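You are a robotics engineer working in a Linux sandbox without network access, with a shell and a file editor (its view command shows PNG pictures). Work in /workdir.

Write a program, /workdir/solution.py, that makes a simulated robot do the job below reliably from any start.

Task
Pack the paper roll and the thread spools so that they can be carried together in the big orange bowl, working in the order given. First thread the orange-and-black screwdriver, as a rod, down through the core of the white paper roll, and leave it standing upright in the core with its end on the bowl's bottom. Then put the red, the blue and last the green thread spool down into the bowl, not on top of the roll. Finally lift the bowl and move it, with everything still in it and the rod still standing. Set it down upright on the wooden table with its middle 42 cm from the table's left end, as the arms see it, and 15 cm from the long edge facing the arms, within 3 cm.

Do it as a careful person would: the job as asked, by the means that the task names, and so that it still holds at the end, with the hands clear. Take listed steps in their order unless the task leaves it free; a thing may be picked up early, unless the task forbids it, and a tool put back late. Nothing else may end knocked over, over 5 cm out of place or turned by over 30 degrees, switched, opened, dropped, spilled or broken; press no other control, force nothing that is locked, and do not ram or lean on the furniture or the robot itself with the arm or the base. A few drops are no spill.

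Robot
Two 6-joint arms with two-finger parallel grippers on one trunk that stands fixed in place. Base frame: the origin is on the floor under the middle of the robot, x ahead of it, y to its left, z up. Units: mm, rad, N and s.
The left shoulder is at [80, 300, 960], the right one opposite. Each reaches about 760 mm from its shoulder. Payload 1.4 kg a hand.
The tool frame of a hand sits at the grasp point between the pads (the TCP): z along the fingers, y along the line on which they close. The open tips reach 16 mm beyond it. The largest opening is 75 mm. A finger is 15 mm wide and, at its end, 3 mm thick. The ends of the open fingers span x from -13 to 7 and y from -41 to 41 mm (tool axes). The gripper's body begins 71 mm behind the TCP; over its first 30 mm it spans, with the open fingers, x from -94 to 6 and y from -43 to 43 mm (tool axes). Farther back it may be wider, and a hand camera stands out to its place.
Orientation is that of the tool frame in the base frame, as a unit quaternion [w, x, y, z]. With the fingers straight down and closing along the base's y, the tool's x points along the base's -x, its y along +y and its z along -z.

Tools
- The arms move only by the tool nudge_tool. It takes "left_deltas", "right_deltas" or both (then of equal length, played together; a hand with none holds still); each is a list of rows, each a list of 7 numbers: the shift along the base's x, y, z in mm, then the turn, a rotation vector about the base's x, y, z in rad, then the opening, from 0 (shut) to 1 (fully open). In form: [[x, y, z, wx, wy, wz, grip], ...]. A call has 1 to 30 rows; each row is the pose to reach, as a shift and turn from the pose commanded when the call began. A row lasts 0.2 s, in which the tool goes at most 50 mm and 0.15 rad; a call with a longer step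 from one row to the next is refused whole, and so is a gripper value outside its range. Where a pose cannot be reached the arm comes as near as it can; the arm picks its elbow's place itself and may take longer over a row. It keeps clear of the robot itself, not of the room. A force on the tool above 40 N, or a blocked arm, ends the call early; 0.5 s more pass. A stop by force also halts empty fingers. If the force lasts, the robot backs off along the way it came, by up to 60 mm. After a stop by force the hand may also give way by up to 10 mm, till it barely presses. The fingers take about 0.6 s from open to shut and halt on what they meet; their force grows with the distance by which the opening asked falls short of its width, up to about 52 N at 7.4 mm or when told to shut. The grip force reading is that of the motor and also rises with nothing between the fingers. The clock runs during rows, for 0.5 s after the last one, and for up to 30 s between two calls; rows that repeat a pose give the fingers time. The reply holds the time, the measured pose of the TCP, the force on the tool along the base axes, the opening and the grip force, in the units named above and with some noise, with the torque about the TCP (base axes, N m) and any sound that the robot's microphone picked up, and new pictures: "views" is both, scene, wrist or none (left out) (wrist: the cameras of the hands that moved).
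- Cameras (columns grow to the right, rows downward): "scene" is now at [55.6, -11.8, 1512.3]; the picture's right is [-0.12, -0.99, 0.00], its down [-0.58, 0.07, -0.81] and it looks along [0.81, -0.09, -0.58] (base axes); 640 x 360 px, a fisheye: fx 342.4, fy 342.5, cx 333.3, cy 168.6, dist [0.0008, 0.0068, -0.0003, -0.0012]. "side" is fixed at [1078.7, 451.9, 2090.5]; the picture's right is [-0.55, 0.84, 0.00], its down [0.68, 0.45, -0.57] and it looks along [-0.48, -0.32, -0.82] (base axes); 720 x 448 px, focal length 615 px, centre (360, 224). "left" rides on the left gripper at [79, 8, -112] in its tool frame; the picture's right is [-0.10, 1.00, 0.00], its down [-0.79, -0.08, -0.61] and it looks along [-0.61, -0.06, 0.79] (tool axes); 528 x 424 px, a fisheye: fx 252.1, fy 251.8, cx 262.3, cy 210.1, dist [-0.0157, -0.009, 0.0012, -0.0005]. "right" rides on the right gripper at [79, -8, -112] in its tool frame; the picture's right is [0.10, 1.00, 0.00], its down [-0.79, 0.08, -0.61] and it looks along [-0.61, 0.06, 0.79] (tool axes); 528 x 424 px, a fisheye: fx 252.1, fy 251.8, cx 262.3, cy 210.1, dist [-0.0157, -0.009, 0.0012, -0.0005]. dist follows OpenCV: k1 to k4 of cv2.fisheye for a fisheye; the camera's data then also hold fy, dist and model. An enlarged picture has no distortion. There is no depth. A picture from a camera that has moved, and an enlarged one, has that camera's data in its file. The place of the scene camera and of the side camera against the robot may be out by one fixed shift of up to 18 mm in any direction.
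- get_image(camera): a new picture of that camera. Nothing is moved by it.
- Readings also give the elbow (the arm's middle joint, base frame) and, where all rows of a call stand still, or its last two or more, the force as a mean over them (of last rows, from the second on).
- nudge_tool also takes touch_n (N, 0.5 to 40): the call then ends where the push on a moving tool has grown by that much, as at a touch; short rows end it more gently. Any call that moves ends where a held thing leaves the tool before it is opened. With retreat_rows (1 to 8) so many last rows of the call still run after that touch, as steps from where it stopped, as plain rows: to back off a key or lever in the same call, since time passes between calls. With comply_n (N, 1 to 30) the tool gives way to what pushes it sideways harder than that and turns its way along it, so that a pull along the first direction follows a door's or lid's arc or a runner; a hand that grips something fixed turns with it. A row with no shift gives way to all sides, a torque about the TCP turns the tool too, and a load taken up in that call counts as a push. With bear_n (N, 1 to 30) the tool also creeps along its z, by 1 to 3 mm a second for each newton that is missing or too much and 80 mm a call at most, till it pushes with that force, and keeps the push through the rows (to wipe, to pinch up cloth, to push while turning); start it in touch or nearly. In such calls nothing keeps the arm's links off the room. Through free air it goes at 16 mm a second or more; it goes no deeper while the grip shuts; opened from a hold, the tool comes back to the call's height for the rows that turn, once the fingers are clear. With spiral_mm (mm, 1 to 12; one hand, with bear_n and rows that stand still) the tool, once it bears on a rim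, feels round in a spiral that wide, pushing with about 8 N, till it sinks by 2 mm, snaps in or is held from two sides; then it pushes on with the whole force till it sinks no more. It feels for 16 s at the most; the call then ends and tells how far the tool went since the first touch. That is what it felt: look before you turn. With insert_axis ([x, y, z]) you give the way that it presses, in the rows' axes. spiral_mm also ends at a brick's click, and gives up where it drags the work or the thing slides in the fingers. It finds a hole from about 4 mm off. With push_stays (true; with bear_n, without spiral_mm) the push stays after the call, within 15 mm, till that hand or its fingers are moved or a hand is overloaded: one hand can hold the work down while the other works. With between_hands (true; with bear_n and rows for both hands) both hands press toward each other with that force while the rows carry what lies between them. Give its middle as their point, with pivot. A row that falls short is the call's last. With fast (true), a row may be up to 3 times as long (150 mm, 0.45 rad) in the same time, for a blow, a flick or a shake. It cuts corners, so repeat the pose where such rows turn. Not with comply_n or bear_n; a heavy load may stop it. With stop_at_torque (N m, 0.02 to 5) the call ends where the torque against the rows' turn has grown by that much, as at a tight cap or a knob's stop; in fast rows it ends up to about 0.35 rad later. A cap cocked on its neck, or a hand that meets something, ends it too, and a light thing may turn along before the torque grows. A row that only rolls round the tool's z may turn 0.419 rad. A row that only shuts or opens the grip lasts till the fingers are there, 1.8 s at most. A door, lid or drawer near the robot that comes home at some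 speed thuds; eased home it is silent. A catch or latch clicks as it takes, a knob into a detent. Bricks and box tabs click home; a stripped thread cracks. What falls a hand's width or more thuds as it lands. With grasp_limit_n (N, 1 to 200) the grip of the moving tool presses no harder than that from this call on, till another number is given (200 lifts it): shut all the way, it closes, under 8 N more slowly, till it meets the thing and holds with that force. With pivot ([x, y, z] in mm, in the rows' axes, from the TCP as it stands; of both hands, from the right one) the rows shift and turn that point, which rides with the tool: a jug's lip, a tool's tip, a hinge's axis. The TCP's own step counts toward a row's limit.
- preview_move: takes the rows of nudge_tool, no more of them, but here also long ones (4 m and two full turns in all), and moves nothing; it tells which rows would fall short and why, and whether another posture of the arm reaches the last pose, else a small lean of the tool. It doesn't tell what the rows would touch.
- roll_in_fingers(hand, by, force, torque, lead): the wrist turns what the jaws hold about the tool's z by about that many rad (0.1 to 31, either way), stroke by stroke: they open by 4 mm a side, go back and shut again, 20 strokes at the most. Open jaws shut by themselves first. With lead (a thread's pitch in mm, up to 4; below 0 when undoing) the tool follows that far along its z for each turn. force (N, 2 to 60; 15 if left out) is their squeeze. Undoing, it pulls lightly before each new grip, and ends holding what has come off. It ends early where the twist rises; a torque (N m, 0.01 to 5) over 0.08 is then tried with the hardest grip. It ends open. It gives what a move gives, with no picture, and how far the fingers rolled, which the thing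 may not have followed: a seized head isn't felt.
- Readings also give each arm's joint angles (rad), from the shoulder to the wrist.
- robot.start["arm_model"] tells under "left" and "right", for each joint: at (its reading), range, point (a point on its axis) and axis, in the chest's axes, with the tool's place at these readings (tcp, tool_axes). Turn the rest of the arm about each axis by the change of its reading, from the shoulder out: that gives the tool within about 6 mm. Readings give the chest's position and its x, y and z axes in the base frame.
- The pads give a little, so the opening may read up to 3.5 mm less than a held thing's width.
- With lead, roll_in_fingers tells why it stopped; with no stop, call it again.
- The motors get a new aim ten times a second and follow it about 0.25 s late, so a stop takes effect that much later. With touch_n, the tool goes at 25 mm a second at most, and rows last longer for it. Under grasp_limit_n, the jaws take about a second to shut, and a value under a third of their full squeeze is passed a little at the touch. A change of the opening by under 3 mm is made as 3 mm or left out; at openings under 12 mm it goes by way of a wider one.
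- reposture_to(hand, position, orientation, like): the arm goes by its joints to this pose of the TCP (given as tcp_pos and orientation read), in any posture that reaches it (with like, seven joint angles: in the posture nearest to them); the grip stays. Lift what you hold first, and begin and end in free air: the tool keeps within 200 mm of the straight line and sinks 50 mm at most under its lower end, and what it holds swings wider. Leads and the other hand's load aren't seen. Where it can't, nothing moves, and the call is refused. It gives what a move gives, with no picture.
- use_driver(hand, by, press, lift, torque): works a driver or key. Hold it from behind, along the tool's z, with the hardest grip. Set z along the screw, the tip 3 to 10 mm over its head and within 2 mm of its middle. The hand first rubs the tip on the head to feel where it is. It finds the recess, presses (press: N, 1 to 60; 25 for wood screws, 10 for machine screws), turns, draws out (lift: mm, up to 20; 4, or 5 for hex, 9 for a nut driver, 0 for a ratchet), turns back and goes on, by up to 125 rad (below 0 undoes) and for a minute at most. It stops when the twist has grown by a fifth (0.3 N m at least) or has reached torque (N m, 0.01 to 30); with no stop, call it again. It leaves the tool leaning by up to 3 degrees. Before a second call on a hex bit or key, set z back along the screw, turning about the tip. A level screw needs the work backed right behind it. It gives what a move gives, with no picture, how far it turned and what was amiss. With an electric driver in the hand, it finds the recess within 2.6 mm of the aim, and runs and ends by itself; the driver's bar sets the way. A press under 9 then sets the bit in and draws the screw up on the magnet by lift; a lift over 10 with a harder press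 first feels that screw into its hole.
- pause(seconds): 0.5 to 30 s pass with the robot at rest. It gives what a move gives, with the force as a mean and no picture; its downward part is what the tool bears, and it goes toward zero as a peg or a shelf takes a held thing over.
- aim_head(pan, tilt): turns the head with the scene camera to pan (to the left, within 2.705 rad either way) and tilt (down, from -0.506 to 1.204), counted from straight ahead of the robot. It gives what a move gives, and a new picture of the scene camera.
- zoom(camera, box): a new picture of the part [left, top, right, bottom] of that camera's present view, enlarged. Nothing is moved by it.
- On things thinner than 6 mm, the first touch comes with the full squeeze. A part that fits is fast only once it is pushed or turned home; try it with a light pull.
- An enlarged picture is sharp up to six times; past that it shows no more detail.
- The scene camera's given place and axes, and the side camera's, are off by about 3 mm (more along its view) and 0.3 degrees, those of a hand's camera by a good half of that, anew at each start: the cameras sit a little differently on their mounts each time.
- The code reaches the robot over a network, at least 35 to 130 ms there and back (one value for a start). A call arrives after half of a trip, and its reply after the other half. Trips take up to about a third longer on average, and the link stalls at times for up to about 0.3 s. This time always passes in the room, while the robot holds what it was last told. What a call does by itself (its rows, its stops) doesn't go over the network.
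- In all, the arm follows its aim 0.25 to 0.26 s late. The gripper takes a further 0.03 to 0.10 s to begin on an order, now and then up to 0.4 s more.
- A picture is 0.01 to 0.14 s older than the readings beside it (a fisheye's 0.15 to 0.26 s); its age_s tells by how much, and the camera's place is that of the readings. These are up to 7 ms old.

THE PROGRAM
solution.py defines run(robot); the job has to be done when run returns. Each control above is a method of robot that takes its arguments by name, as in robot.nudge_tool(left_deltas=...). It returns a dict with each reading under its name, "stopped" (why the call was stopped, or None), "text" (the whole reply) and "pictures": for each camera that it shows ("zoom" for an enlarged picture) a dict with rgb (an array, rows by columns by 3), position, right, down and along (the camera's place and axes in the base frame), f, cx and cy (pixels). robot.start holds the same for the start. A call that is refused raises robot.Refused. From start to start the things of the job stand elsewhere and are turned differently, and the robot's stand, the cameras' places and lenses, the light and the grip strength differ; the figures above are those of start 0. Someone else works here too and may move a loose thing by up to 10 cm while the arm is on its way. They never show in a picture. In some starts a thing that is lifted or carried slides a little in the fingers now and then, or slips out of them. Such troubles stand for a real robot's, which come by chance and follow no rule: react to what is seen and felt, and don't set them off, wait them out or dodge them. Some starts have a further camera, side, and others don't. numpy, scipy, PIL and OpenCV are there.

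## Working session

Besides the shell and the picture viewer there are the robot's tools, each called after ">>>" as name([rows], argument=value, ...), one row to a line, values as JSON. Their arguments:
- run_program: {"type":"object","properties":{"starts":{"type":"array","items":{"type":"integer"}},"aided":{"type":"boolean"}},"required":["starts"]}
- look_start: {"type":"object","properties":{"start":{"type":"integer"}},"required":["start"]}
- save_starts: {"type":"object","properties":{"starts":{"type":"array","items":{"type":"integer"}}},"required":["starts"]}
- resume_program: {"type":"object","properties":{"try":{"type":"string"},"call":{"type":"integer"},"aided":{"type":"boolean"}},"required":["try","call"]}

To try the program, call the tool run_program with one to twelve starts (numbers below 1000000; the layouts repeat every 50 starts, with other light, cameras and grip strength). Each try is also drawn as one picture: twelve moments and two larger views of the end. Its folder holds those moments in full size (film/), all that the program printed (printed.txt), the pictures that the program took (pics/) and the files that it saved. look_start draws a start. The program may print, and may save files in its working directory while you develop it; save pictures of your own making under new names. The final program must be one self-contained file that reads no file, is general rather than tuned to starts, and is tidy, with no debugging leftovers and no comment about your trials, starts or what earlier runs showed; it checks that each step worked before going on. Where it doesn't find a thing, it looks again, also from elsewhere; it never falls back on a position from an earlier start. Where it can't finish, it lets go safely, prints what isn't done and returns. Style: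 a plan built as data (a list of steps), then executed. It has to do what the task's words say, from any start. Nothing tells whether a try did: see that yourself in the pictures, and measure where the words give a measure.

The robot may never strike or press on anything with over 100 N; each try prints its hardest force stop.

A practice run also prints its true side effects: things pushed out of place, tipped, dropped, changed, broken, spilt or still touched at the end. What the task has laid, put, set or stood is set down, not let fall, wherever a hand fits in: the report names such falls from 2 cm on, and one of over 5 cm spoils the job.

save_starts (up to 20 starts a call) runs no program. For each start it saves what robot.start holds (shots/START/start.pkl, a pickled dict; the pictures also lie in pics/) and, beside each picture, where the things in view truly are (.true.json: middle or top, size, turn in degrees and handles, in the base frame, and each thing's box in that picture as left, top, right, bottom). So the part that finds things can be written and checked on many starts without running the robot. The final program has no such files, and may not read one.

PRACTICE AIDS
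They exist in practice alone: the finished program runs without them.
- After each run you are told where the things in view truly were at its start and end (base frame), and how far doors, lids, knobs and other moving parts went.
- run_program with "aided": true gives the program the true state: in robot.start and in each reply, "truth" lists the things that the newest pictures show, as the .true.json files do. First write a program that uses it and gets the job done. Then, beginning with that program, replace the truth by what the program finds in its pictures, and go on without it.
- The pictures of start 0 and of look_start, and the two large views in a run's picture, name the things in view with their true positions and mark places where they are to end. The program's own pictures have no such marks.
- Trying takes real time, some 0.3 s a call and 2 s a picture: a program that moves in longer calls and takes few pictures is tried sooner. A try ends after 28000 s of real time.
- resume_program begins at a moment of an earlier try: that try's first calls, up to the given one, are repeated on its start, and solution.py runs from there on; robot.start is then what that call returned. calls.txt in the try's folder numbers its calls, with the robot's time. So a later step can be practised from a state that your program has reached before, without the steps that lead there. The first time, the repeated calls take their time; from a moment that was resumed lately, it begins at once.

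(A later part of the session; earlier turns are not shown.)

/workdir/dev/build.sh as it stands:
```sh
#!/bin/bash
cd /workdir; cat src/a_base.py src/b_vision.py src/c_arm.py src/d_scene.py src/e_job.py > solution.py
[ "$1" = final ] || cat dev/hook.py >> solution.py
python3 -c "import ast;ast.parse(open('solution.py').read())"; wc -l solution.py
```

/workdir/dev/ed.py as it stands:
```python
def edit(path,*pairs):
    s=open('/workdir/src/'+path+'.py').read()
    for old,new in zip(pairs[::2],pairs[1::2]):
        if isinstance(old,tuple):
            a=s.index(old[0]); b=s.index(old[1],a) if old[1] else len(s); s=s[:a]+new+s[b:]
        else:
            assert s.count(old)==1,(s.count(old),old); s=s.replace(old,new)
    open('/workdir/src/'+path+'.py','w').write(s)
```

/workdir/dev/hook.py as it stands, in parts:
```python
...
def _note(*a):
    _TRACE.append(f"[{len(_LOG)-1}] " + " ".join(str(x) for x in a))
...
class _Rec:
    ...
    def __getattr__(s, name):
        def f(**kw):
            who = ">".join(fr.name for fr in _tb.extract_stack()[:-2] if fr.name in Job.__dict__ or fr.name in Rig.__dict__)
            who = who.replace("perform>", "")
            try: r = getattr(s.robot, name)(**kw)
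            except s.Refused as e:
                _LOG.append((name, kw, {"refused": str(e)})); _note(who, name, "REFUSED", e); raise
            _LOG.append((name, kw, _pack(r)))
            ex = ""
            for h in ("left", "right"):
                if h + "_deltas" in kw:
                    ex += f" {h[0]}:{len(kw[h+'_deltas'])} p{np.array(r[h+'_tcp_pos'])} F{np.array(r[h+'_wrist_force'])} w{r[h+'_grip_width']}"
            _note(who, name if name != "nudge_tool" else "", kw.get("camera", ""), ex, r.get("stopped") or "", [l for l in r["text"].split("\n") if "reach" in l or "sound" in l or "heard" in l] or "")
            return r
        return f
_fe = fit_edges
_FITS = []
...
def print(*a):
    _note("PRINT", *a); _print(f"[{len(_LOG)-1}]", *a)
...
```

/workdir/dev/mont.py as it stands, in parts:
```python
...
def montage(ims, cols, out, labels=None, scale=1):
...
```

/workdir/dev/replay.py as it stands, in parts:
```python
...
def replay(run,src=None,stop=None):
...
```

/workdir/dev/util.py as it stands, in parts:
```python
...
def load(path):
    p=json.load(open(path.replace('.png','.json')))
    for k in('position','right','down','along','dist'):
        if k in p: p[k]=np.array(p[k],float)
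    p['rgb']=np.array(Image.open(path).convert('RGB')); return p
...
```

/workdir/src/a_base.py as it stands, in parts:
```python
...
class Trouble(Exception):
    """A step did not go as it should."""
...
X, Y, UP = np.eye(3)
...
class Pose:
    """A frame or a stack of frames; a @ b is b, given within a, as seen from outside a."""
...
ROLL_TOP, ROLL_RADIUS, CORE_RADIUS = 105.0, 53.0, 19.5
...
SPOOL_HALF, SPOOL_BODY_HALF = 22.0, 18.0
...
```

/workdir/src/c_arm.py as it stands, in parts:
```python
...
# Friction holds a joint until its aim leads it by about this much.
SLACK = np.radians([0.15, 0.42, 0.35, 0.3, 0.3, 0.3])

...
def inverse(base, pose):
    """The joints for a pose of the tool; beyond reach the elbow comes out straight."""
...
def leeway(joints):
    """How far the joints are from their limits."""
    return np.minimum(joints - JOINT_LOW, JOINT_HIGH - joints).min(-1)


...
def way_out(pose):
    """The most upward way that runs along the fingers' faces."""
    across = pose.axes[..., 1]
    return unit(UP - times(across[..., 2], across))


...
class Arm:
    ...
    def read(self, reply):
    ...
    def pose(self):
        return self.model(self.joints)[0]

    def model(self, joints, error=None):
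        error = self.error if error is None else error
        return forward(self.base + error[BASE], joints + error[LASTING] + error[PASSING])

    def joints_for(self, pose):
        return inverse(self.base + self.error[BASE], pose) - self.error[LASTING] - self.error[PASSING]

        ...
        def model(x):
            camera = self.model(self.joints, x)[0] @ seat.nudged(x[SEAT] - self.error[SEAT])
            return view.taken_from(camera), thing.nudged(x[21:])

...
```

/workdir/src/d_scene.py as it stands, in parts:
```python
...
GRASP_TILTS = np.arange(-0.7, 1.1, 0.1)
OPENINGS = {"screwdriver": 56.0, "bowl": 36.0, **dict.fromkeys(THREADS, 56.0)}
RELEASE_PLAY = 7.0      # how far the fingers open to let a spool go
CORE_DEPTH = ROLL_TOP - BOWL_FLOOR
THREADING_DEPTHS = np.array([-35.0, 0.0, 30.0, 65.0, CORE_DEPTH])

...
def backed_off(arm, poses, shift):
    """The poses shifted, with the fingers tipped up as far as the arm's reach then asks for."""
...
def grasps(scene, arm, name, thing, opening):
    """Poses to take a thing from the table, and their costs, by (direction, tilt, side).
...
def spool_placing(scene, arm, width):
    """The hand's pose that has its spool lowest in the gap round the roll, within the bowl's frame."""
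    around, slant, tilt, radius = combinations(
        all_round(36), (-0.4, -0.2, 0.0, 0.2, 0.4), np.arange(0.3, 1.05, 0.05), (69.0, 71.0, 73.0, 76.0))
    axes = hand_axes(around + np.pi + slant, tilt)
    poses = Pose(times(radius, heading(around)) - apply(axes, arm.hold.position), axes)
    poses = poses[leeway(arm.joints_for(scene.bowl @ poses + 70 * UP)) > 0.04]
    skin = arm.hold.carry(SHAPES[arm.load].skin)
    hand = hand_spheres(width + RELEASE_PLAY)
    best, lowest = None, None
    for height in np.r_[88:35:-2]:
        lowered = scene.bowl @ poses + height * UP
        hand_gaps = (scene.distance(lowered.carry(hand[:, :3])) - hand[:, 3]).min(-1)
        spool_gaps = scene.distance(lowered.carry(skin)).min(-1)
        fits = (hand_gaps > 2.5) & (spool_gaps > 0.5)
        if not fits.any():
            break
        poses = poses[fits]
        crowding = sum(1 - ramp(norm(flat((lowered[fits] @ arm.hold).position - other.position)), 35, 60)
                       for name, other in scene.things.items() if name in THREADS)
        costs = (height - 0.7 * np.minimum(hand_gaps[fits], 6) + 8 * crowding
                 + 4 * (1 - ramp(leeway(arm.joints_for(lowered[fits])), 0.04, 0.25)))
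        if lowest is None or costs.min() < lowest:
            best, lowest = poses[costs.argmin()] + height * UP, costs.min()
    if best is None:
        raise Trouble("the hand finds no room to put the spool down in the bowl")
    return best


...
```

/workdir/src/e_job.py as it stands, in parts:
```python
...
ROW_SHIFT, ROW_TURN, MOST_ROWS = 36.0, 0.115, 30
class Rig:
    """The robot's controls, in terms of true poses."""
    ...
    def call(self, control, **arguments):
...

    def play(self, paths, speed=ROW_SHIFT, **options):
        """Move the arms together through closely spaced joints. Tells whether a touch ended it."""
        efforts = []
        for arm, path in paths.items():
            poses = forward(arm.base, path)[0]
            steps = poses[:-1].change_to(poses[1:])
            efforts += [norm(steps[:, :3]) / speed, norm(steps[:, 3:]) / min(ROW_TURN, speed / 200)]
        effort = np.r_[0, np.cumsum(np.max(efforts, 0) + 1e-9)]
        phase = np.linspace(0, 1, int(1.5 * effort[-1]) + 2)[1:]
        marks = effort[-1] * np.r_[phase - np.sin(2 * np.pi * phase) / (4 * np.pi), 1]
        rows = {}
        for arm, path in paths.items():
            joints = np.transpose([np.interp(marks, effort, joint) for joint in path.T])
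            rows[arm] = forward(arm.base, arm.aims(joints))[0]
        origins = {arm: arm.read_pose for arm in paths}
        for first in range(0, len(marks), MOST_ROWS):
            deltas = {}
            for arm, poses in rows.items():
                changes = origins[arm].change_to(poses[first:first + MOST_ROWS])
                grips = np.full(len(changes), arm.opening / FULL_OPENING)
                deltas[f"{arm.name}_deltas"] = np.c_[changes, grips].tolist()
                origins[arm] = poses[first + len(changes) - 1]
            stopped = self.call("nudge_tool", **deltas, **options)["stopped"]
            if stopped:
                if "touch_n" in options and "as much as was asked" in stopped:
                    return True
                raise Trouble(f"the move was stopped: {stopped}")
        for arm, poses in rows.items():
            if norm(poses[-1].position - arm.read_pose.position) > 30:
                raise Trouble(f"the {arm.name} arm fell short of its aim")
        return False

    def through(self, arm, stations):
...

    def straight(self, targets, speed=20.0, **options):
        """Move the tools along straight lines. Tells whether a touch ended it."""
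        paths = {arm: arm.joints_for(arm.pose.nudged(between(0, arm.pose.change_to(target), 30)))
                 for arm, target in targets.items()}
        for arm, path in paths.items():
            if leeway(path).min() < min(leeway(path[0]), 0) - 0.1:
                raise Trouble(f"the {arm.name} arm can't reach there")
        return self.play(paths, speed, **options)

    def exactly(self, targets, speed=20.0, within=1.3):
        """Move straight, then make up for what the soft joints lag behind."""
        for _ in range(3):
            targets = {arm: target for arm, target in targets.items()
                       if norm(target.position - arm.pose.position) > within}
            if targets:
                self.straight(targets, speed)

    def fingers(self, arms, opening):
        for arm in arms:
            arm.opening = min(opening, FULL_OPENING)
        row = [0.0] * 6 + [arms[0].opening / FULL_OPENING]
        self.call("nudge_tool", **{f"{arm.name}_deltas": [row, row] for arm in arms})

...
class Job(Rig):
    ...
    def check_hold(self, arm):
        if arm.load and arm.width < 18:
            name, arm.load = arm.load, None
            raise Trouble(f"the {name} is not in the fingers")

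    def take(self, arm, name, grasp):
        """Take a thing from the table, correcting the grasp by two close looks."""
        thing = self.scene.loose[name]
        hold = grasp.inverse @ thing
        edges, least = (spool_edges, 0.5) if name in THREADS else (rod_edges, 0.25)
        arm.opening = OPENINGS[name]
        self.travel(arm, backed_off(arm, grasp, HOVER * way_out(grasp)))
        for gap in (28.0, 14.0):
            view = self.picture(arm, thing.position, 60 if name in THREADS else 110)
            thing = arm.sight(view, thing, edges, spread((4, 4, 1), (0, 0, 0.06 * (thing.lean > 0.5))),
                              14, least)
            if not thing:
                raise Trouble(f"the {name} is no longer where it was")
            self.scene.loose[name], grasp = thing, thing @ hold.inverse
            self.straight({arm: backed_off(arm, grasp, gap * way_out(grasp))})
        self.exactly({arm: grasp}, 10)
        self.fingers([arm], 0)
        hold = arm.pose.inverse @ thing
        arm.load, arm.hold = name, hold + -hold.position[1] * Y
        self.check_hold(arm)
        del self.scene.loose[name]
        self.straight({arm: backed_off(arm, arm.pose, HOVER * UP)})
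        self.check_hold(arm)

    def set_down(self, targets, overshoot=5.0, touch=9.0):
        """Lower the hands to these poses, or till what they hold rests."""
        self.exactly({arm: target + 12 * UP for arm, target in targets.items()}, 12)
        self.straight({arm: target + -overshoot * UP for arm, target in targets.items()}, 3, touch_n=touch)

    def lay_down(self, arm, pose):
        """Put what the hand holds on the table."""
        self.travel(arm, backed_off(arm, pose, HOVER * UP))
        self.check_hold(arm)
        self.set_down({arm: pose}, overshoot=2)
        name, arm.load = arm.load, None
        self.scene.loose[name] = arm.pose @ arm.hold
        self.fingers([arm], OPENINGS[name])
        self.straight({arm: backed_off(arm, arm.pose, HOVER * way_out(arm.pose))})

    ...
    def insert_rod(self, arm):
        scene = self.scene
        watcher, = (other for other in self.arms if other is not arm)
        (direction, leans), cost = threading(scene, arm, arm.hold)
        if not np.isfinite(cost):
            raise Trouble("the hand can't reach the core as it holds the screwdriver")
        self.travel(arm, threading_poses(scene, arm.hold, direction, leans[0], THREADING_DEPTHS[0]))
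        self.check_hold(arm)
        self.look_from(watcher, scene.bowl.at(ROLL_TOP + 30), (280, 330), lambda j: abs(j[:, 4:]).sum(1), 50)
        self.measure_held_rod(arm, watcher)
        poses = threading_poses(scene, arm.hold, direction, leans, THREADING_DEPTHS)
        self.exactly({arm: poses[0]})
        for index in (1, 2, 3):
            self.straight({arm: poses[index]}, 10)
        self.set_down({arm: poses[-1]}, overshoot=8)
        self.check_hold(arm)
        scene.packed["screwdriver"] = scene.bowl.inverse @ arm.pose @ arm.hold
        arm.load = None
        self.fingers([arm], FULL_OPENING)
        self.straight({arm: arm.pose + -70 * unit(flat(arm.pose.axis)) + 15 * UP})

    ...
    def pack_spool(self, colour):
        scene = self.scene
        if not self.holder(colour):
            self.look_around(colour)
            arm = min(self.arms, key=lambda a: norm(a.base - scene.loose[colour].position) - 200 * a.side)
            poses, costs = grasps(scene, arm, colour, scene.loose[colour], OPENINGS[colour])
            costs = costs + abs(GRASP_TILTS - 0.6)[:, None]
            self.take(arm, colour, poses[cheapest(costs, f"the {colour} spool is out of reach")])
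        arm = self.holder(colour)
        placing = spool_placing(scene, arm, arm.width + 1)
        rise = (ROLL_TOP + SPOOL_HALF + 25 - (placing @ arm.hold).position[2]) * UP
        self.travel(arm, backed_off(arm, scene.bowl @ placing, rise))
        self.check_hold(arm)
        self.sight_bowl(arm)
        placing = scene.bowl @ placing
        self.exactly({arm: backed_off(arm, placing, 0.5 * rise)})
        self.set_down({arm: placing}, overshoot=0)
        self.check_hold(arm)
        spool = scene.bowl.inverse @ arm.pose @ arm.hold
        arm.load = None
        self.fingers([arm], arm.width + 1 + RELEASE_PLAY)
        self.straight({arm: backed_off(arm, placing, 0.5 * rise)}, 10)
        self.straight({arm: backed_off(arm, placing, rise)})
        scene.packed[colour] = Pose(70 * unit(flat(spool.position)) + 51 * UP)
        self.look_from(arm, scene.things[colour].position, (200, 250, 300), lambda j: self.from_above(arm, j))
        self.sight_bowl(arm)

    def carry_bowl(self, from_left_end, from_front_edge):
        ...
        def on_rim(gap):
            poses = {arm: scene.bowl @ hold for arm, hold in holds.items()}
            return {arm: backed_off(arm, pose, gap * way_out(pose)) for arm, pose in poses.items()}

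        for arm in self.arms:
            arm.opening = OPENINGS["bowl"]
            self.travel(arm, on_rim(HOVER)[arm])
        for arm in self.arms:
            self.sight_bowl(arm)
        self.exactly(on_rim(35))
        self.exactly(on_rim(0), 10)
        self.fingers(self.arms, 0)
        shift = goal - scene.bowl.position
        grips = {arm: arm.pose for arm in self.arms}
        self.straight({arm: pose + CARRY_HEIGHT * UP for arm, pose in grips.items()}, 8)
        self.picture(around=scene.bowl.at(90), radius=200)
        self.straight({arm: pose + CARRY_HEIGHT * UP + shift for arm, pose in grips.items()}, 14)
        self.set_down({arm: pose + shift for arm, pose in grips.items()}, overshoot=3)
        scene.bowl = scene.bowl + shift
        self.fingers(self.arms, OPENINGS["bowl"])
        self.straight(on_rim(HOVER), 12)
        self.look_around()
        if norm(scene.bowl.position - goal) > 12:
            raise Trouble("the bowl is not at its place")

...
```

```bash
cd /workdir && cat > /tmp/e2.py <<'EOF'
import sys; sys.path.insert(0,'dev')
from ed import edit
edit('c_arm',"SLACK = np.radians([0.15, 0.42, 0.35, 0.3, 0.3, 0.3])","SLACK = np.radians([0.15, 0.3, 0.2, 0.2, 0.25, 0.25])")
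edit('d_scene',
'''    poses = poses[leeway(arm.joints_for(scene.bowl @ poses + 70 * UP)) > 0.04]
''','''    low = scene.bowl @ poses + 70 * UP
    spare = [leeway(arm.joints_for(backed_off(arm, low, rise * UP))) for rise in (40, SPOOL_HOVER - 70)]
    poses = poses[np.min([leeway(arm.joints_for(low)), *spare], 0) > 0.04]
''',
"RELEASE_PLAY = 7.0 ","SPOOL_HOVER = 150.0     # height of a spool's middle before it goes down into the bowl\nRELEASE_PLAY = 7.0 ",
"THREADING_DEPTHS = np.array([-35.0, 0.0, 30.0, 65.0, CORE_DEPTH])","THREADING_DEPTHS = np.array([-35.0, -12.0, 12.0, 45.0, 78.0, CORE_DEPTH])")
edit('e_job',
("    def exactly(self","    def fingers("),
'''    def close_in(self, targets, gaps, speed=14.0, way=way_out):
        """Come down to the poses in stages, each of which makes up for the lag of the one before."""
        for gap in gaps:
            stage = {arm: backed_off(arm, pose, gap * way(pose)) for arm, pose in targets.items()}
            if any(arm.pose.position[2] > pose.position[2] + 1.5 for arm, pose in stage.items()):
                self.straight(stage, speed)
                if any(arm.pose.position[2] > pose.position[2] + 14 for arm, pose in stage.items()):
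                    raise Trouble("something is in the way")

    def lower(self, targets, gaps, speed=10.0):
        self.close_in(targets, gaps, speed, lambda pose: UP)

''',
'''            self.straight({arm: backed_off(arm, grasp, gap * way_out(grasp))})
        self.exactly({arm: grasp}, 10)''','''            self.close_in({arm: grasp}, [gap])
        self.close_in({arm: grasp}, (6, 0), 8)''',
"for gap in (28.0, 14.0):","for gap in (30.0, 16.0):",
("    def set_down(self","    def lay_down("),"",
"        self.set_down({arm: pose}, overshoot=2)","        self.lower({arm: pose}, (25, 10, 3, -1))",
("        self.exactly({arm: poses[0]})","        self.check_hold(arm)\n        scene.packed[\"screwdriver\"]"),
'''        for index in range(1, len(leans) - 1):
            self.lower({arm: poses[index]}, [0])
        self.lower({arm: poses[-1]}, (5, -5), 6)
''',
"rise = (ROLL_TOP + SPOOL_HALF + 25 - (placing @ arm.hold).position[2]) * UP","rise = (SPOOL_HOVER - (placing @ arm.hold).position[2]) * UP",
'''        self.exactly({arm: backed_off(arm, placing, 0.5 * rise)})
        self.set_down({arm: placing}, overshoot=0)''','''        self.lower({arm: placing}, (0.75 * rise[2], 0.5 * rise[2], 20, 8, 0))''',
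'''        self.exactly(on_rim(35))
        self.exactly(on_rim(0), 10)''','''        self.close_in(on_rim(0), (40, 22, 8, 0))''',
"        self.set_down({arm: pose + shift for arm, pose in grips.items()}, overshoot=3)","        self.lower({arm: pose + shift for arm, pose in grips.items()}, (16, 6, 0), 5)",
("    def play(self","        efforts = []"),'''    def play(self, paths, speed=ROW_SHIFT):
        """Move the arms together through closely spaced joints."""
''',
("            stopped = self.call(","        for arm, poses in rows.items():\n            if norm"),
'''            stopped = self.call("nudge_tool", **deltas)["stopped"]
            if stopped:
                raise Trouble(f"the move was stopped: {stopped}")
''',
'''fell short of its aim")
        return False
''','''fell short of its aim")
''',
'''speed=20.0, **options):
        """Move the tools along straight lines. Tells whether a touch ended it."""''','''speed=20.0):
        """Move the tools along straight lines."""''',
"return self.play(paths, speed, **options)","self.play(paths, speed)",
)
s=open('dev/hook.py').read()
s=s.replace('''            _note(who, name if''','''            if name == "nudge_tool" and _GOAL: ex += " miss " + " ".join(str(a.model(inverse(a.base, Pose(r[a.name+'_tcp_pos'], Rotation.from_quat(np.roll(r[a.name+'_orientation'],-1)).as_matrix())))[0].position - t.position) for a, t in _GOAL.items())
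            _note(who, name if''').replace('''_fe = fit_edges''','''_GOAL = {}
_st = Rig.straight
def _straight(self, targets, *a, **k):
    _GOAL.update(targets)
    try: return _st(self, targets, *a, **k)
    finally: _GOAL.clear()
Rig.straight = _straight
_fe = fit_edges''').replace('''who.replace("perform>", "")''','''who.replace("perform>", "").replace(">straight>play", "").replace(">through>play", "").replace(">picture", "").replace(">lower>close_in", ">lower")''')
open('dev/hook.py','w').write(s)
EOF
python3 /tmp/e2.py && dev/build.sh
```

```text
1569 solution.py
```

>>> run_program(starts=[0,1,2,3])

```text
start 0: the program ran to its end; ended at 347 s after 173 calls; force stops 0; side effects: none; picture: runs/009_start0/film.png
truly, at the start (base frame, mm): cross screwdriver middle [519.0, -206.0, 915.0], turned 174.0 degrees; red thread spool middle [586.0, 424.0, 922.0], turned -138.0 degrees; plastic bowl middle [500.0, 4.0, 951.0], turned 90.0 degrees; blue thread spool middle [592.0, 203.0, 922.0], turned 5.0 degrees; green thread spool middle [386.0, 189.0, 922.0], turned 126.0 degrees; table edge top [485.0, -450.0, 900.0], turned 90.0 degrees; toilet roll middle [500.0, 4.0, 956.0], turned 90.0 degrees; lettuce leaf middle [700.0, 244.0, 915.0], turned 94.0 degrees; green mug middle [704.0, -294.0, 945.0], turned -110.0 degrees; whole milk bottle middle [690.0, -426.0, 994.0], turned -90.0 degrees; salad dish middle [700.0, 154.0, 912.0], turned 90.0 degrees; lettuce leaf middle [700.0, 154.0, 915.0], turned 90.0 degrees; water jug middle [718.0, 415.0, 980.0], turned -95.0 degrees
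truly, at the end (base frame, mm): cross screwdriver middle [519.0, 94.0, 1007.0], turned -155.0 degrees; mixbowl top [508.0, 88.0, 907.0], turned 86.0 degrees; red thread spool middle [469.0, 140.0, 951.0], turned 170.0 degrees; plastic bowl middle [508.0, 88.0, 951.0], turned 86.0 degrees; blue thread spool middle [441.0, 77.0, 952.0], turned 8.0 degrees; green thread spool middle [511.0, 156.0, 953.0], turned 113.0 degrees; table edge top [485.0, -450.0, 900.0], turned 90.0 degrees
truly, parts that move: frother button slides from 0 (shut) to 3 (open) mm: -0 at the start, -0 to -0 on the way, -0 at the end
[173] Done.

start 1: the program ran to its end; ended at 188 s after 93 calls; force stops 0; side effects: thread red is still touched; picture: runs/009_start1/film.png
truly, at the start (base frame, mm): cross screwdriver middle [552.0, -313.0, 915.0], turned 170.0 degrees; mixbowl top [611.0, -100.0, 907.0], turned 90.0 degrees; red thread spool middle [661.0, 257.0, 922.0], turned -95.0 degrees; plastic bowl middle [611.0, -100.0, 951.0], turned 90.0 degrees; blue thread spool middle [504.0, 59.0, 922.0], turned -5.0 degrees; green thread spool middle [441.0, 236.0, 922.0], turned -124.0 degrees; table edge top [535.0, -500.0, 900.0], turned 90.0 degrees; toilet roll middle [611.0, -100.0, 956.0], turned 90.0 degrees
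truly, at the end (base frame, mm): cross screwdriver middle [628.0, -97.0, 1007.0], turned -151.0 degrees; red thread spool middle [554.0, -55.0, 1010.0], turned -114.0 degrees; plastic bowl middle [616.0, -104.0, 951.0], turned 90.0 degrees; blue thread spool middle [504.0, 59.0, 922.0], turned -5.0 degrees; green thread spool middle [441.0, 236.0, 922.0], turned -124.0 degrees; table edge top [535.0, -500.0, 900.0], turned 90.0 degrees; toilet roll middle [617.0, -105.0, 956.0], turned 90.0 degrees; lettuce leaf middle [811.0, -40.0, 915.0], turned 86.0 degrees; lettuce leaf middle [811.0, 50.0, 915.0], turned 90.0 degrees; salad dish middle [811.0, 50.0, 912.0], turned 90.0 degrees; bean cup middle [820.0, -210.0, 935.0], turned 90.0 degrees; lettuce leaf middle [811.0, 140.0, 915.0], turned 94.0 degrees; green mug middle [815.0, -398.0, 945.0], turned -110.0 degrees
truly, parts that move: frother button slides from 0 (shut) to 3 (open) mm: -0 at the start, -0 to -0 on the way, -0 at the end
[92] put the red spool into the bowl: something is in the way
[93] put the red spool into the bowl: the left arm fell short of its aim
[93] Not done: put the red spool into the bowl; put the blue spool into the bowl; put the green spool into the bowl; carry the bowl to its place

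start 2: the program ran to its end; ended at 77 s after 36 calls; force stops 0; side effects: none; picture: runs/009_start2/film.png
truly, at the start (base frame, mm): cross screwdriver middle [569.0, -317.0, 915.0], turned -83.0 degrees; mixbowl top [500.0, -66.0, 907.0], turned 90.0 degrees; red thread spool middle [456.0, 309.0, 922.0], turned 94.0 degrees; plastic bowl middle [500.0, -66.0, 951.0], turned 90.0 degrees; blue thread spool middle [556.0, 269.0, 922.0], turned 178.0 degrees; green thread spool middle [474.0, 162.0, 922.0], turned 31.0 degrees; table edge top [485.0, -400.0, 900.0], turned 90.0 degrees; toilet roll middle [500.0, -66.0, 956.0], turned 90.0 degrees; green mug middle [704.0, -364.0, 945.0], turned -110.0 degrees; lettuce leaf middle [700.0, 174.0, 915.0], turned 94.0 degrees; water jug middle [718.0, 345.0, 980.0], turned -95.0 degrees; whole milk bottle middle [690.0, -496.0, 994.0], turned -90.0 degrees; salad dish middle [700.0, 84.0, 912.0], turned 90.0 degrees; lettuce leaf middle [700.0, 84.0, 915.0], turned 90.0 degrees
truly, at the end (base frame, mm): cross screwdriver middle [569.0, -317.0, 915.0], turned -83.0 degrees; red thread spool middle [456.0, 309.0, 922.0], turned 94.0 degrees; plastic bowl middle [500.0, -66.0, 951.0], turned 90.0 degrees; blue thread spool middle [556.0, 269.0, 922.0], turned 178.0 degrees; green thread spool middle [474.0, 162.0, 922.0], turned 31.0 degrees; table edge top [485.0, -400.0, 900.0], turned 90.0 degrees; lid middle [690.0, -496.0, 1083.0], turned -90.0 degrees
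[33] stand the screwdriver in the roll's core: the screwdriver can't be taken where it lies
[36] stand the screwdriver in the roll's core: the screwdriver can't be taken where it lies
[36] Not done: stand the screwdriver in the roll's core; put the red spool into the bowl; put the blue spool into the bowl; put the green spool into the bowl; carry the bowl to its place

start 3: the program ran to its end; ended at 350 s after 176 calls; force stops 0; side effects: mixbowl is still touched; picture: runs/009_start3/film.png
truly, at the start (base frame, mm): cross screwdriver middle [482.0, -379.0, 915.0], turned 151.0 degrees; mixbowl top [500.0, -80.0, 907.0], turned 90.0 degrees; red thread spool middle [454.0, 163.0, 922.0], turned 53.0 degrees; plastic bowl middle [500.0, -80.0, 951.0], turned 90.0 degrees; blue thread spool middle [546.0, 186.0, 922.0], turned -2.0 degrees; green thread spool middle [400.0, 345.0, 922.0], turned 176.0 degrees; table edge top [485.0, -450.0, 900.0], turned 90.0 degrees; toilet roll middle [500.0, -80.0, 956.0], turned 90.0 degrees; lettuce leaf middle [700.0, 160.0, 915.0], turned 94.0 degrees; whole milk bottle middle [690.0, -510.0, 994.0], turned -90.0 degrees; salad dish middle [700.0, 70.0, 912.0], turned 90.0 degrees; lettuce leaf middle [700.0, 70.0, 915.0], turned 90.0 degrees; water jug middle [718.0, 331.0, 980.0], turned -95.0 degrees; green mug middle [704.0, -378.0, 945.0], turned -110.0 degrees
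truly, at the end (base frame, mm): cross screwdriver middle [412.0, 284.0, 1049.0], turned -130.0 degrees; mixbowl top [388.0, 260.0, 954.0], turned 116.0 degrees; red thread spool middle [330.0, 273.0, 1008.0], turned 106.0 degrees; plastic bowl middle [395.0, 265.0, 996.0], turned 116.0 degrees; blue thread spool middle [344.0, 307.0, 999.0], turned 17.0 degrees; green thread spool middle [336.0, 238.0, 1013.0], turned -112.0 degrees; table edge top [485.0, -450.0, 900.0], turned 90.0 degrees; toilet roll middle [397.0, 266.0, 1001.0], turned 116.0 degrees; lettuce leaf middle [700.0, 160.0, 915.0], turned 94.0 degrees; lettuce leaf middle [700.0, 70.0, 915.0], turned 90.0 degrees; salad dish middle [700.0, 70.0, 912.0], turned 90.0 degrees; water jug middle [718.0, 331.0, 980.0], turned -95.0 degrees; lettuce leaf middle [700.0, -20.0, 915.0], turned 86.0 degrees
truly, parts that move: frother button slides from 0 (shut) to 3 (open) mm: -0 at the start, -0 to -0 on the way, -0 at the end
[35] stand the screwdriver in the roll's core: the screwdriver is no longer where it was
[123] put the blue spool into the bowl: something is in the way
[175] carry the bowl to its place: something is in the way
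[176] carry the bowl to its place: the move was stopped: stopped in row 15 (right hand): the arm was blocked; the commanded pose is now the measured one
[176] Not done: carry the bowl to its place
```

```bash
cd /workdir; grep -v "fit roll_edges" runs/009_start1/trace.txt | tail -32 | cut -c1-200; echo; grep -v "fit roll_edges" runs/009_start3/trace.txt | sed -n '/^\[114\]/,/^\[130\]/p;/^\[160\]/,$p' | cut -c1-250
```

```text
[72] thread_rod>insert_rod>lower    r:5 p[ 609.3  -91.9 1080.1] F[3.2 1.1 3.6] w32.3 miss [1.9 1.2 4.1]  
[73] thread_rod>insert_rod>fingers    r:2 p[ 609.4  -92.3 1079.9] F[0.8 0.4 0.6] w75.1  
[74] thread_rod>insert_rod    r:7 p[ 543.2 -116.4 1089.2] F[3.9 2.4 2. ] w75.1 miss [-1.1  0.8 -6.5]  
[75] thread_rod>check_rod>park>travel    l:29 p[ 244.8  531.6 1058.6] F[2.9 2.1 2.4] w75.1  
[76] thread_rod>check_rod>park>travel    r:25 p[ 249.1 -536.1 1065.7] F[ 1.8 -0.8  0.6] w75.1  
[77] thread_rod>check_rod>find_bowl>bowl_near zoom scene   
[77]    fit edges 0.63 moved [ 0. -0.  0.] at [610.1 -99.9 904.7]
[77]    fit edges 0.66 moved [-0.1  0.  -0. ] at [610.  -99.9 904.7]
[78] pack_spool>look_around>find_bowl>bowl_near zoom scene   
[78]    fit edges 0.64 moved [-0.  0. -0.] at [610.  -99.9 904.7]
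[78]    fit edges 0.64 moved [-0. -0.  0.] at [610.  -99.9 904.7]
[79] pack_spool>look_around>outlooks zoom scene   
[80] pack_spool>take>travel    l:24 p[ 659.5  257.1 1018.2] F[-8.4  0.  -2.3] w56.1  
[81] pack_spool>take zoom left   
[81]    fit spool_edges 0.79 moved [-5.8  1.5 -3. ] at [657.9 260.9 926.5]
[82] pack_spool>take>close_in    l:5 p[661.2 263.3 984. ] F[-1.9  0.2  0.1] w56.1 miss [2.5 0.6 1.3]  
[83] pack_spool>take zoom left   
[83]    fit spool_edges 0.81 moved [-0.3  2.6 -0.2] at [657.7 262.5 926.5]
[84] pack_spool>take>close_in    l:3 p[659.1 263.6 967.4] F[-1.3 -0.2 -0.2] w56.1 miss [ 0.1 -1.6 -0.5]  
[85] pack_spool>take>close_in    l:3 p[658.9 266.1 952.1] F[-2.5  0.2 -1. ] w56.1 miss [-0.3  0.9 -5.6]  
[86] pack_spool>take>fingers    l:2 p[659.6 266.4 952.9] F[ 1.7 -0.8 -0.1] w27.9  
[87] pack_spool>take    l:6 p[ 659.3  266.1 1011.2] F[ 6.3 -0.3  0.7] w27.9 miss [ 1.1 -0.5 -3.2]  
[88] pack_spool>travel    l:16 p[ 551.8  -54.  1088.4] F[ 1.9 -0.2  1.1] w27.9  
[89] pack_spool>sight_bowl get_image left   
[89]    fit edges 0.83 moved [-0.3 -0.9  4.7] at [609.9 -99.8 904.9]
[90] pack_spool>lower    l:5 p[ 554.   -55.4 1061.6] F[ 7.2 -4.6  3.4] w27.9 miss [ 1.3 -0.3 -6.3]  
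[91] pack_spool>lower    l:4 p[ 551.1  -55.4 1059.9] F[-7.1  4.3 -3.7] w27.9 miss [-1.7 -0.2 12.2]  
[92] pack_spool>lower    l:6 p[ 557.7  -59.8 1054.6] F[-6.9  5.2 -1.7] w27.9 miss [ 4.7 -4.6 27. ]  
[92] PRINT put the red spool into the bowl: something is in the way
[93] pack_spool>travel    l:3 p[ 549.2  -51.5 1047.1] F[ 2.6 -1.8 -0.9] w27.9  
[93] PRINT put the red spool into the bowl: the left arm fell short of its aim
[93] PRINT Not done: put the red spool into the bowl; put the blue spool into the bowl; put the green spool into the bowl; carry the bowl to its place

[114] pack_spool>take zoom left   
[114]    fit spool_edges 0.83 moved [-0.6  0.2 -0.2] at [551.7 185.  924.6]
[115] pack_spool>take>close_in    l:3 p[546.3 189.3 948.9] F[ 2.7 -0.4  0.6] w55.9 miss [-0.  -0.2 -6.8]  
[116] pack_spool>take>close_in    l:2 p[547.1 189.5 944.3] F[6.2 0.1 1.2] w55.9 miss [ 0.8 -0.  -1.4]  
[117] pack_spool>take>close_in    l:2 p[546.2 189.8 938.2] F[ 4.9 -0.3 -0.4] w55.9 miss [-0.   0.3 -1.4]  
[118] pack_spool>take>fingers    l:2 p[545.7 189.7 938.1] F[ 0.2  0.1 -0.5] w29.3  
[119] pack_spool>take    l:6 p[ 545.   189.  1001.4] F[-9.4 -1.3 -4.2] w29.3 miss [-1.  -0.6  3.3]  
[120] pack_spool>travel    l:11 p[ 479.    -8.8 1066.4] F[-3.7  1.4 -2.3] w29.3  
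[121] pack_spool>sight_bowl get_image left   
[121]    fit edges 0.81 moved [-2.7 -1.6  0.5] at [506.7 -82.6 902.7]
[122] pack_spool>lower    l:5 p[ 481.8   -7.  1044.6] F[-1.5  2.2 -0.8] w29.3 miss [3.2 1.2 1.9]  
[123] pack_spool>lower    l:5 p[ 481.6   -7.3 1035.6] F[-3.   1.4 -2.4] w28.9 miss [ 3.   0.8 15.2]  
[123] PRINT put the blue spool into the bowl: something is in the way
[124] pack_spool>travel    l:3 p[ 476.8   -9.5 1038.1] F[ 0.7 -0.8 -1.8] w28.9  
[125] pack_spool>sight_bowl get_image left   
[125]    fit edges 0.84 moved [ 2.1 -0.2  0.9] at [507.1 -82.7 902.7]
[126] pack_spool>lower    l:5 p[ 477.1   -8.  1031.4] F[-4.2  3.3 -2. ] w28.9 miss [-3.1  1.  10.4]  
[127] pack_spool>lower    l:7 p[481.4  -9.7 996.2] F[ 3.5 -1.7  2.3] w28.9 miss [ 1.1 -0.9 -1.2]  
[128] pack_spool>lower    l:3 p[480.2  -8.1 978.1] F[ 5.6 -3.9  0.6] w28.9 miss [-0.   0.7 -7.5]  
[129] pack_spool>fingers    l:2 p[480.2  -8.3 979.3] F[ 6.7 -3.8  2.1] w36.9  
[130] pack_spool    l:8 p[ 480.5   -9.9 1024.8] F[-1.9  0.6 -2.3] w36.9 miss [ 0.2 -1.   3.7]  
[160] carry_bowl>look_around>find_bowl>bowl_near zoom scene   
[160]    fit edges 0.67 moved [ 1.4 -0.1 -0. ] at [509.  -85.5 902.7]
[160]    fit edges 0.68 moved [-0.   0.1  0. ] at [509.  -85.4 902.7]
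[161] carry_bowl>travel    l:28 p[ 501.2   29.9 1038. ] F[-4.2  3.  -0.9] w36.5  
[162] carry_bowl>travel    r:21 p[ 504.2 -192.6 1047.1] F[-4.2 -0.3 -2.8] w36.1  
[163] carry_bowl>sight_bowl get_image left   
[163]    fit edges 0.74 moved [-2.   1.3 -0.4] at [508.8 -85.2 902.7]
[164] carry_bowl>sight_bowl get_image right   
[164]    fit edges 0.81 moved [-0.5  0.9 -0.8] at [508.9 -85.3 902.6]
[165] carry_bowl>close_in    l:4 p[ 503.8   30.2 1018.2] F[ 2.8 -2.8  2.8] w36.5 r:4 p[ 504.9 -189.3 1021.1] F[4.3 1.2 1.2] w36.1 miss [-0.4  0.   0.1] [ 0.6 -0.2 -5.1]  
[166] carry_bowl>close_in    l:3 p[504.2  27.8 995.5] F[ 2.1 -0.6  0.9] w36.5 r:3 p[ 504.5 -185.9 1009.2] F[5.8 0.5 2.5] w36.1 miss [ 0.   0.1 -4.9] [0.3 0.7 0.8]  
[167] carry_bowl>close_in    l:3 p[504.3  26.8 981.1] F[ 1.6 -1.2 -0.3] w36.5 r:3 p[ 504.  -184.6  993.5] F[4.9 0.8 1.5] w36.1 miss [ 0.1  1.  -5.4] [-0.2  0.  -1.1]  
[168] carry_bowl>close_in    l:2 p[504.7  24.7 980.2] F[ 4.8 -3.2  2. ] w36.5 r:2 p[ 504.2 -183.4  988.1] F[-0.4  0.   0. ] w36.1 miss [0.4 0.1 1.8] [0.1 0.1 1.4]  
[169] carry_bowl>fingers    l:2 p[505.1  25.1 981.4] F[10.7 -1.7  1.9] w7.6 r:2 p[ 503.7 -181.4  989.1] F[ 1.5 -4.5  0.2] w6.8  
[170] carry_bowl    l:8 p[ 498.3   26.2 1013.7] F[-6.1  6.  -5.4] w6.1 r:8 p[ 499.1 -184.5 1018.4] F[-6.2 -4.4 -5.8] w7.6 miss [-6.7  1.  -4.2] [-4.7 -3.1 -6.6]  
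[171] carry_bowl zoom scene   
[172] carry_bowl    l:20 p[ 501.9  186.3 1010.9] F[8.7 0.6 1.8] w6.1 r:20 p[ 499.7  -20.  1026.1] F[-6.5 -7.6 -5.3] w6.1 miss [ 0.1  1.4 -6.8] [-2.6 -4.8  0.9]  
[173] carry_bowl>lower    l:8 p[502.1 189.6 994.6] F[ 6.4  1.8 -0.7] w6.1 r:8 p[ 501.   -15.6 1004.5] F[ 5.2 -0.1  2.8] w6.5 miss [ 0.2  4.7 -3.1] [-1.1 -0.4 -0.7]  
[174] carry_bowl>lower    l:4 p[503.  188.8 993.7] F[6.7 3.  0.7] w6.1 r:4 p[ 501.1  -15.8 1004.2] F[4.3 0.  3.6] w6.5 miss [1.  3.9 6.3] [-1.  -0.6  8.9]  
[175] carry_bowl>lower    l:6 p[503.6 188.8 991. ] F[1.7 5.7 3.1] w6.1 r:6 p[ 501.9  -15.4 1004. ] F[ 2.9 -1.8  9.4] w6.1 miss [1.6 3.9 9.8] [-0.2 -0.2 14.7]  
[175] PRINT carry the bowl to its place: something is in the way
[176] carry_bowl>look_around>park>travel    l:21 p[ 359.2  357.4 1027.6] F[ 0.9 -5.9 -2.3] w6.5 stopped in row 15 (right hand): the arm was blocked; the commanded pose is now the measured one 
[176] PRINT carry the bowl to its place: the move was stopped: stopped in row 15 (right hand): the arm was blocked; the commanded pose is now the measured one
[176] PRINT Not done: carry the bowl to its place
```

View /workdir/runs/009_start3/film.png

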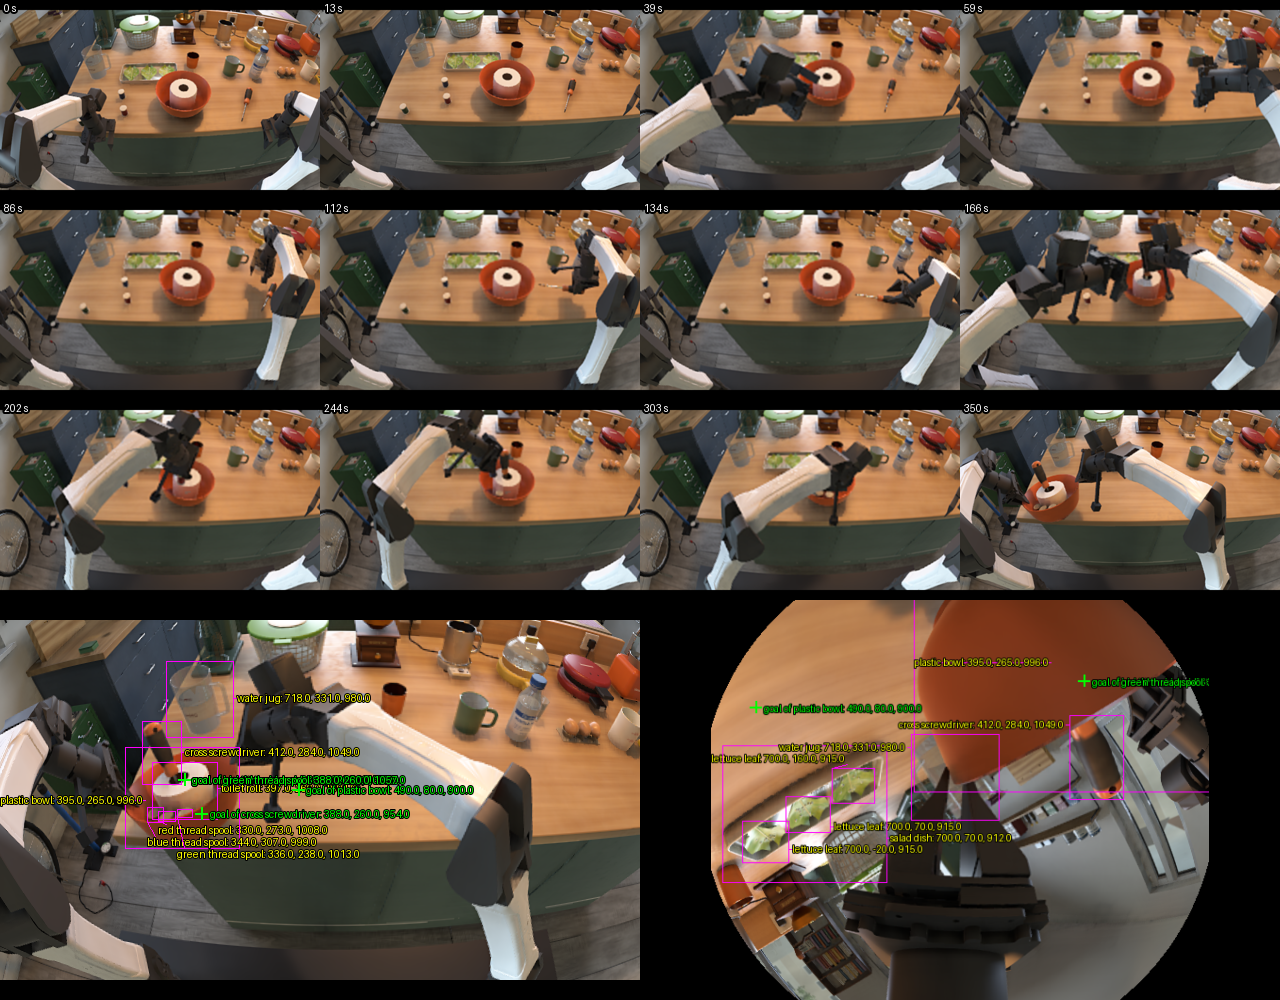

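```bash
cd /workdir && cat > dev/pics.py <<'EOF'
import sys,re,pickle,cv2,numpy as np
sys.path.insert(0,'/workdir/dev'); from mont import montage
# usage: pics.py cols scale run:call ...
ims=[];lab=[];C={}
for a in sys.argv[3:]:
    run,cs=a.split(':'); run='runs/'+run
    L=pickle.load(open(run+'/log.pkl','rb'))
    for c in cs.split(','):
        for k,p in L[int(c)][2]['pictures'].items():
            im=cv2.imdecode(p['rgb'],1); k_=424/im.shape[0]; im=cv2.resize(im,None,fx=k_,fy=k_,interpolation=cv2.INTER_AREA)
            ims.append(im[:, max(0,(im.shape[1]-528)//2):][:,:528]); lab.append(f'{run[5:]} {c}')
montage(ims,int(sys.argv[1]),'dev/m.png',lab,float(sys.argv[2]))
EOF
for r in 009_start0 009_start3; do grep "pack_spool>sight_bowl" runs/$r/trace.txt | cut -d' ' -f1 | tr -d '\n'; echo; done
```

```text
[91][101][116][126][140][150]
[98][107][121][125][133][148][158]
```

```bash
cd /workdir && python3 dev/pics.py 3 0.85 009_start0:91,101,150 009_start3:121,133,158
```

```text
(no output)
```

View /workdir/dev/m.png

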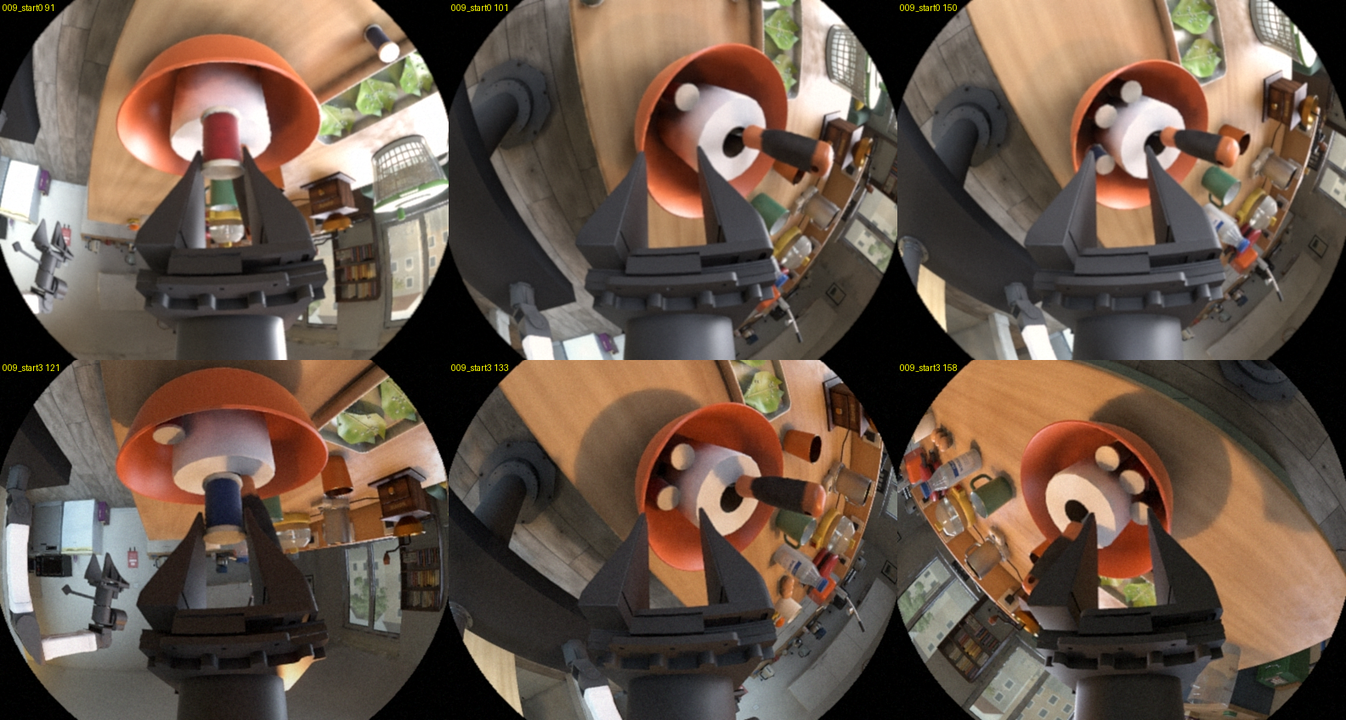

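```bash
cd /workdir && cat dev/tp.py; cat > /tmp/t.py <<'EOF'
import sys; sys.path.insert(0,'dev')
from replay import *
G,L=replay('runs/009_start2'); globals().update({k:v for k,v in G.items() if not k.startswith('__') and k!='print'})
sc=JOB.scene; arm=JOB.arms[1]; rod=sc.loose['screwdriver']; print(rod.position,rod.axis,sc.clutter_from,np.degrees(arm.error[:6]),arm.error[12:15])
poses,costs=grasps(sc,arm,'screwdriver',rod,56.)
np.set_printoptions(precision=2)
print(GRASP_TILTS); print(costs.min(-1)); print(leeway(arm.joints_for(poses)).max(-1))
print(arm.joints_for(poses)[:,::2,2])
EOF
python3 /tmp/t.py
```

```text
import sys,pickle,json,glob,time
exec(''.join(open(f'src/{f}.py').read() for f in ('a_base','b_vision','c_arm','d_scene')))
np.set_printoptions(precision=2,suppress=True,linewidth=190)
def world(s,rng=None):
    st=pickle.load(open(f'shots/{s}/start.pkl','rb'))
    T={t['name']:t for f in glob.glob(f'shots/{s}/pics/*.true.json') for t in json.load(open(f))['things']}
    arms=[Arm(h,st) for h in('left','right')]
    for a in arms:
        a.joints=a.parking.copy()
        if rng: a.error[LASTING]=rng.uniform(-1,1,6)*np.radians([1.6,1.5,1.5,3,3,6])
    sc=Scene(arms); e=T['table edge']['top']; sc.table=Table(np.array([e[0]-125,e[1]+950,900.]),X,-Y)
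    sc.bowl=Pose(flat(T['plastic bowl']['centre'])+900*UP); sc.packed={'roll':Pose(np.zeros(3))}
    t=T['cross screwdriver']; d=np.radians(t['yaw'])+np.pi
    sc.loose={'screwdriver':lying_rod(np.array(t['centre'])+56*heading(d),d,900.)}
    for c in THREADS: sc.loose[c]=Pose(T[c+' thread spool']['centre'])
    sc.push_back_clutter()
    return sc
def tilts(p): return np.degrees([np.arccos(-p.axis[2]),np.arcsin(p.axes[2,1])]).round()
if __name__=='__main__':
  for s in map(int,sys.argv[1:]):
    t0=time.time(); sc=world(s,np.random.default_rng(s)); L,R=sc.arms; print(s,end=' ')
    try:
        for k in range(3):
            g,lay=rod_handling(sc,R); hold=g.inverse@sc.loose['screwdriver']; print(tilts(g),end=' ')
            if lay is None: break
            r=lay@hold; sc.loose['screwdriver']=lying_rod(r.position,bearing(r.axis),900.); print('->',r.position[:2].round(),np.degrees(bearing(r.axis)).round(),end=' ')
        (d,leans),c=threading(sc,R,hold); print('thread',round(d,2),leans[[0,-1]],round(c,2),end=' ')
        del sc.loose['screwdriver']; ax=unit(UP+0.17*heading(d)); sc.packed['screwdriver']=Pose(7*UP+160*ax,axes_along(ax))
    except Trouble as e: print('TROUBLE',e,end=' ')
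    print(round(time.time()-t0,1),end='\n    ')
    for c in THREADS:
        try:
            p,co=grasps(sc,L,c,sc.loose[c],56); co=co+abs(GRASP_TILTS-0.6)[:,None]; i=cheapest(co,'no grasp'); L.load=c; L.hold=p[i].inverse@sc.loose.pop(c)
            b=spool_placing(sc,L,30); sp=b@L.hold; print(c[0],tilts(p[i])[0],round(co[i],1),'>',tilts(b)[0],'az',np.degrees(bearing(sp.position)).round(),'sl',np.degrees(wrap(bearing(b.axis)-bearing(-sp.position))).round(),'r',norm(sp.position[:2]).round(),'h',sp.position[2].round(),end=' | ')
            sc.packed[c]=Pose(70*unit(flat(sp.position))+51*UP)
        except Trouble as e: print('TROUBLE',c,e,end=' ')
    try:
        goal=sc.table.corner+141*X-420*Y; gs=rim_grasps(sc,goal-sc.bowl.position); print('rim',np.degrees(bearing(gs[0].position)).round(),[tilts(g)[0] for g in gs],end=' ')
    except Trouble as e: print('TROUBLE',e,end=' ')
    print(round(time.time()-t0,1))
[ 576.5 -265.2  913.5] [-0.1  1.   0. ] 660.5861849493467 [-0.2 -0.3 -0.2 -1.7  1.6 -4.7] [-0.7 -2.3 -5.6]
[-0.7 -0.6 -0.5 -0.4 -0.3 -0.2 -0.1 -0.   0.1  0.2  0.3  0.4  0.5  0.6  0.7  0.8  0.9  1. ]
[[inf inf inf inf inf inf inf inf inf inf inf inf inf inf inf inf inf inf]
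 [inf inf inf inf inf inf inf inf inf inf inf inf inf inf inf inf inf inf]]
[[ 0.03  0.14  0.19  0.22  0.24  0.26  0.26  0.26  0.25  0.23  0.19  0.15  0.1   0.04 -0.07 -0.26 -0.3  -0.4 ]
 [-0.26 -0.26 -0.1   0.06  0.14  0.18  0.21  0.24  0.25  0.25  0.25  0.24  0.22  0.18  0.14  0.07 -0.02 -0.28]]
[[[ 0.34  1.32  0.24  1.8  -0.71  1.37]
  [ 0.3   1.27  0.24  1.76 -0.52  1.45]
  [ 0.25  1.23  0.24  1.75 -0.33  1.52]
  [ 0.18  1.2   0.24  1.74 -0.13  1.59]
  [ 0.12  1.18  0.24  1.75  0.07  1.66]
  [ 0.05  1.18  0.24  1.78  0.27  1.73]
  [-0.01  1.2   0.24  1.81  0.47  1.81]
  [-0.07  1.23  0.24  1.87  0.65  1.91]
  [-0.13  1.27  0.24  1.97  0.83  2.04]]

 [[-0.18  1.33  0.24  1.86  0.63 -1.1 ]
  [-0.14  1.28  0.24  1.8   0.45 -1.19]
  [-0.09  1.24  0.24  1.77  0.26 -1.26]
  [-0.03  1.2   0.24  1.75  0.07 -1.33]
  [ 0.03  1.19  0.24  1.74 -0.13 -1.4 ]
  [ 0.1   1.18  0.24  1.75 -0.33 -1.46]
  [ 0.16  1.19  0.24  1.77 -0.53 -1.54]
  [ 0.23  1.22  0.24  1.81 -0.72 -1.62]
  [ 0.28  1.26  0.24  1.88 -0.91 -1.74]]]
```

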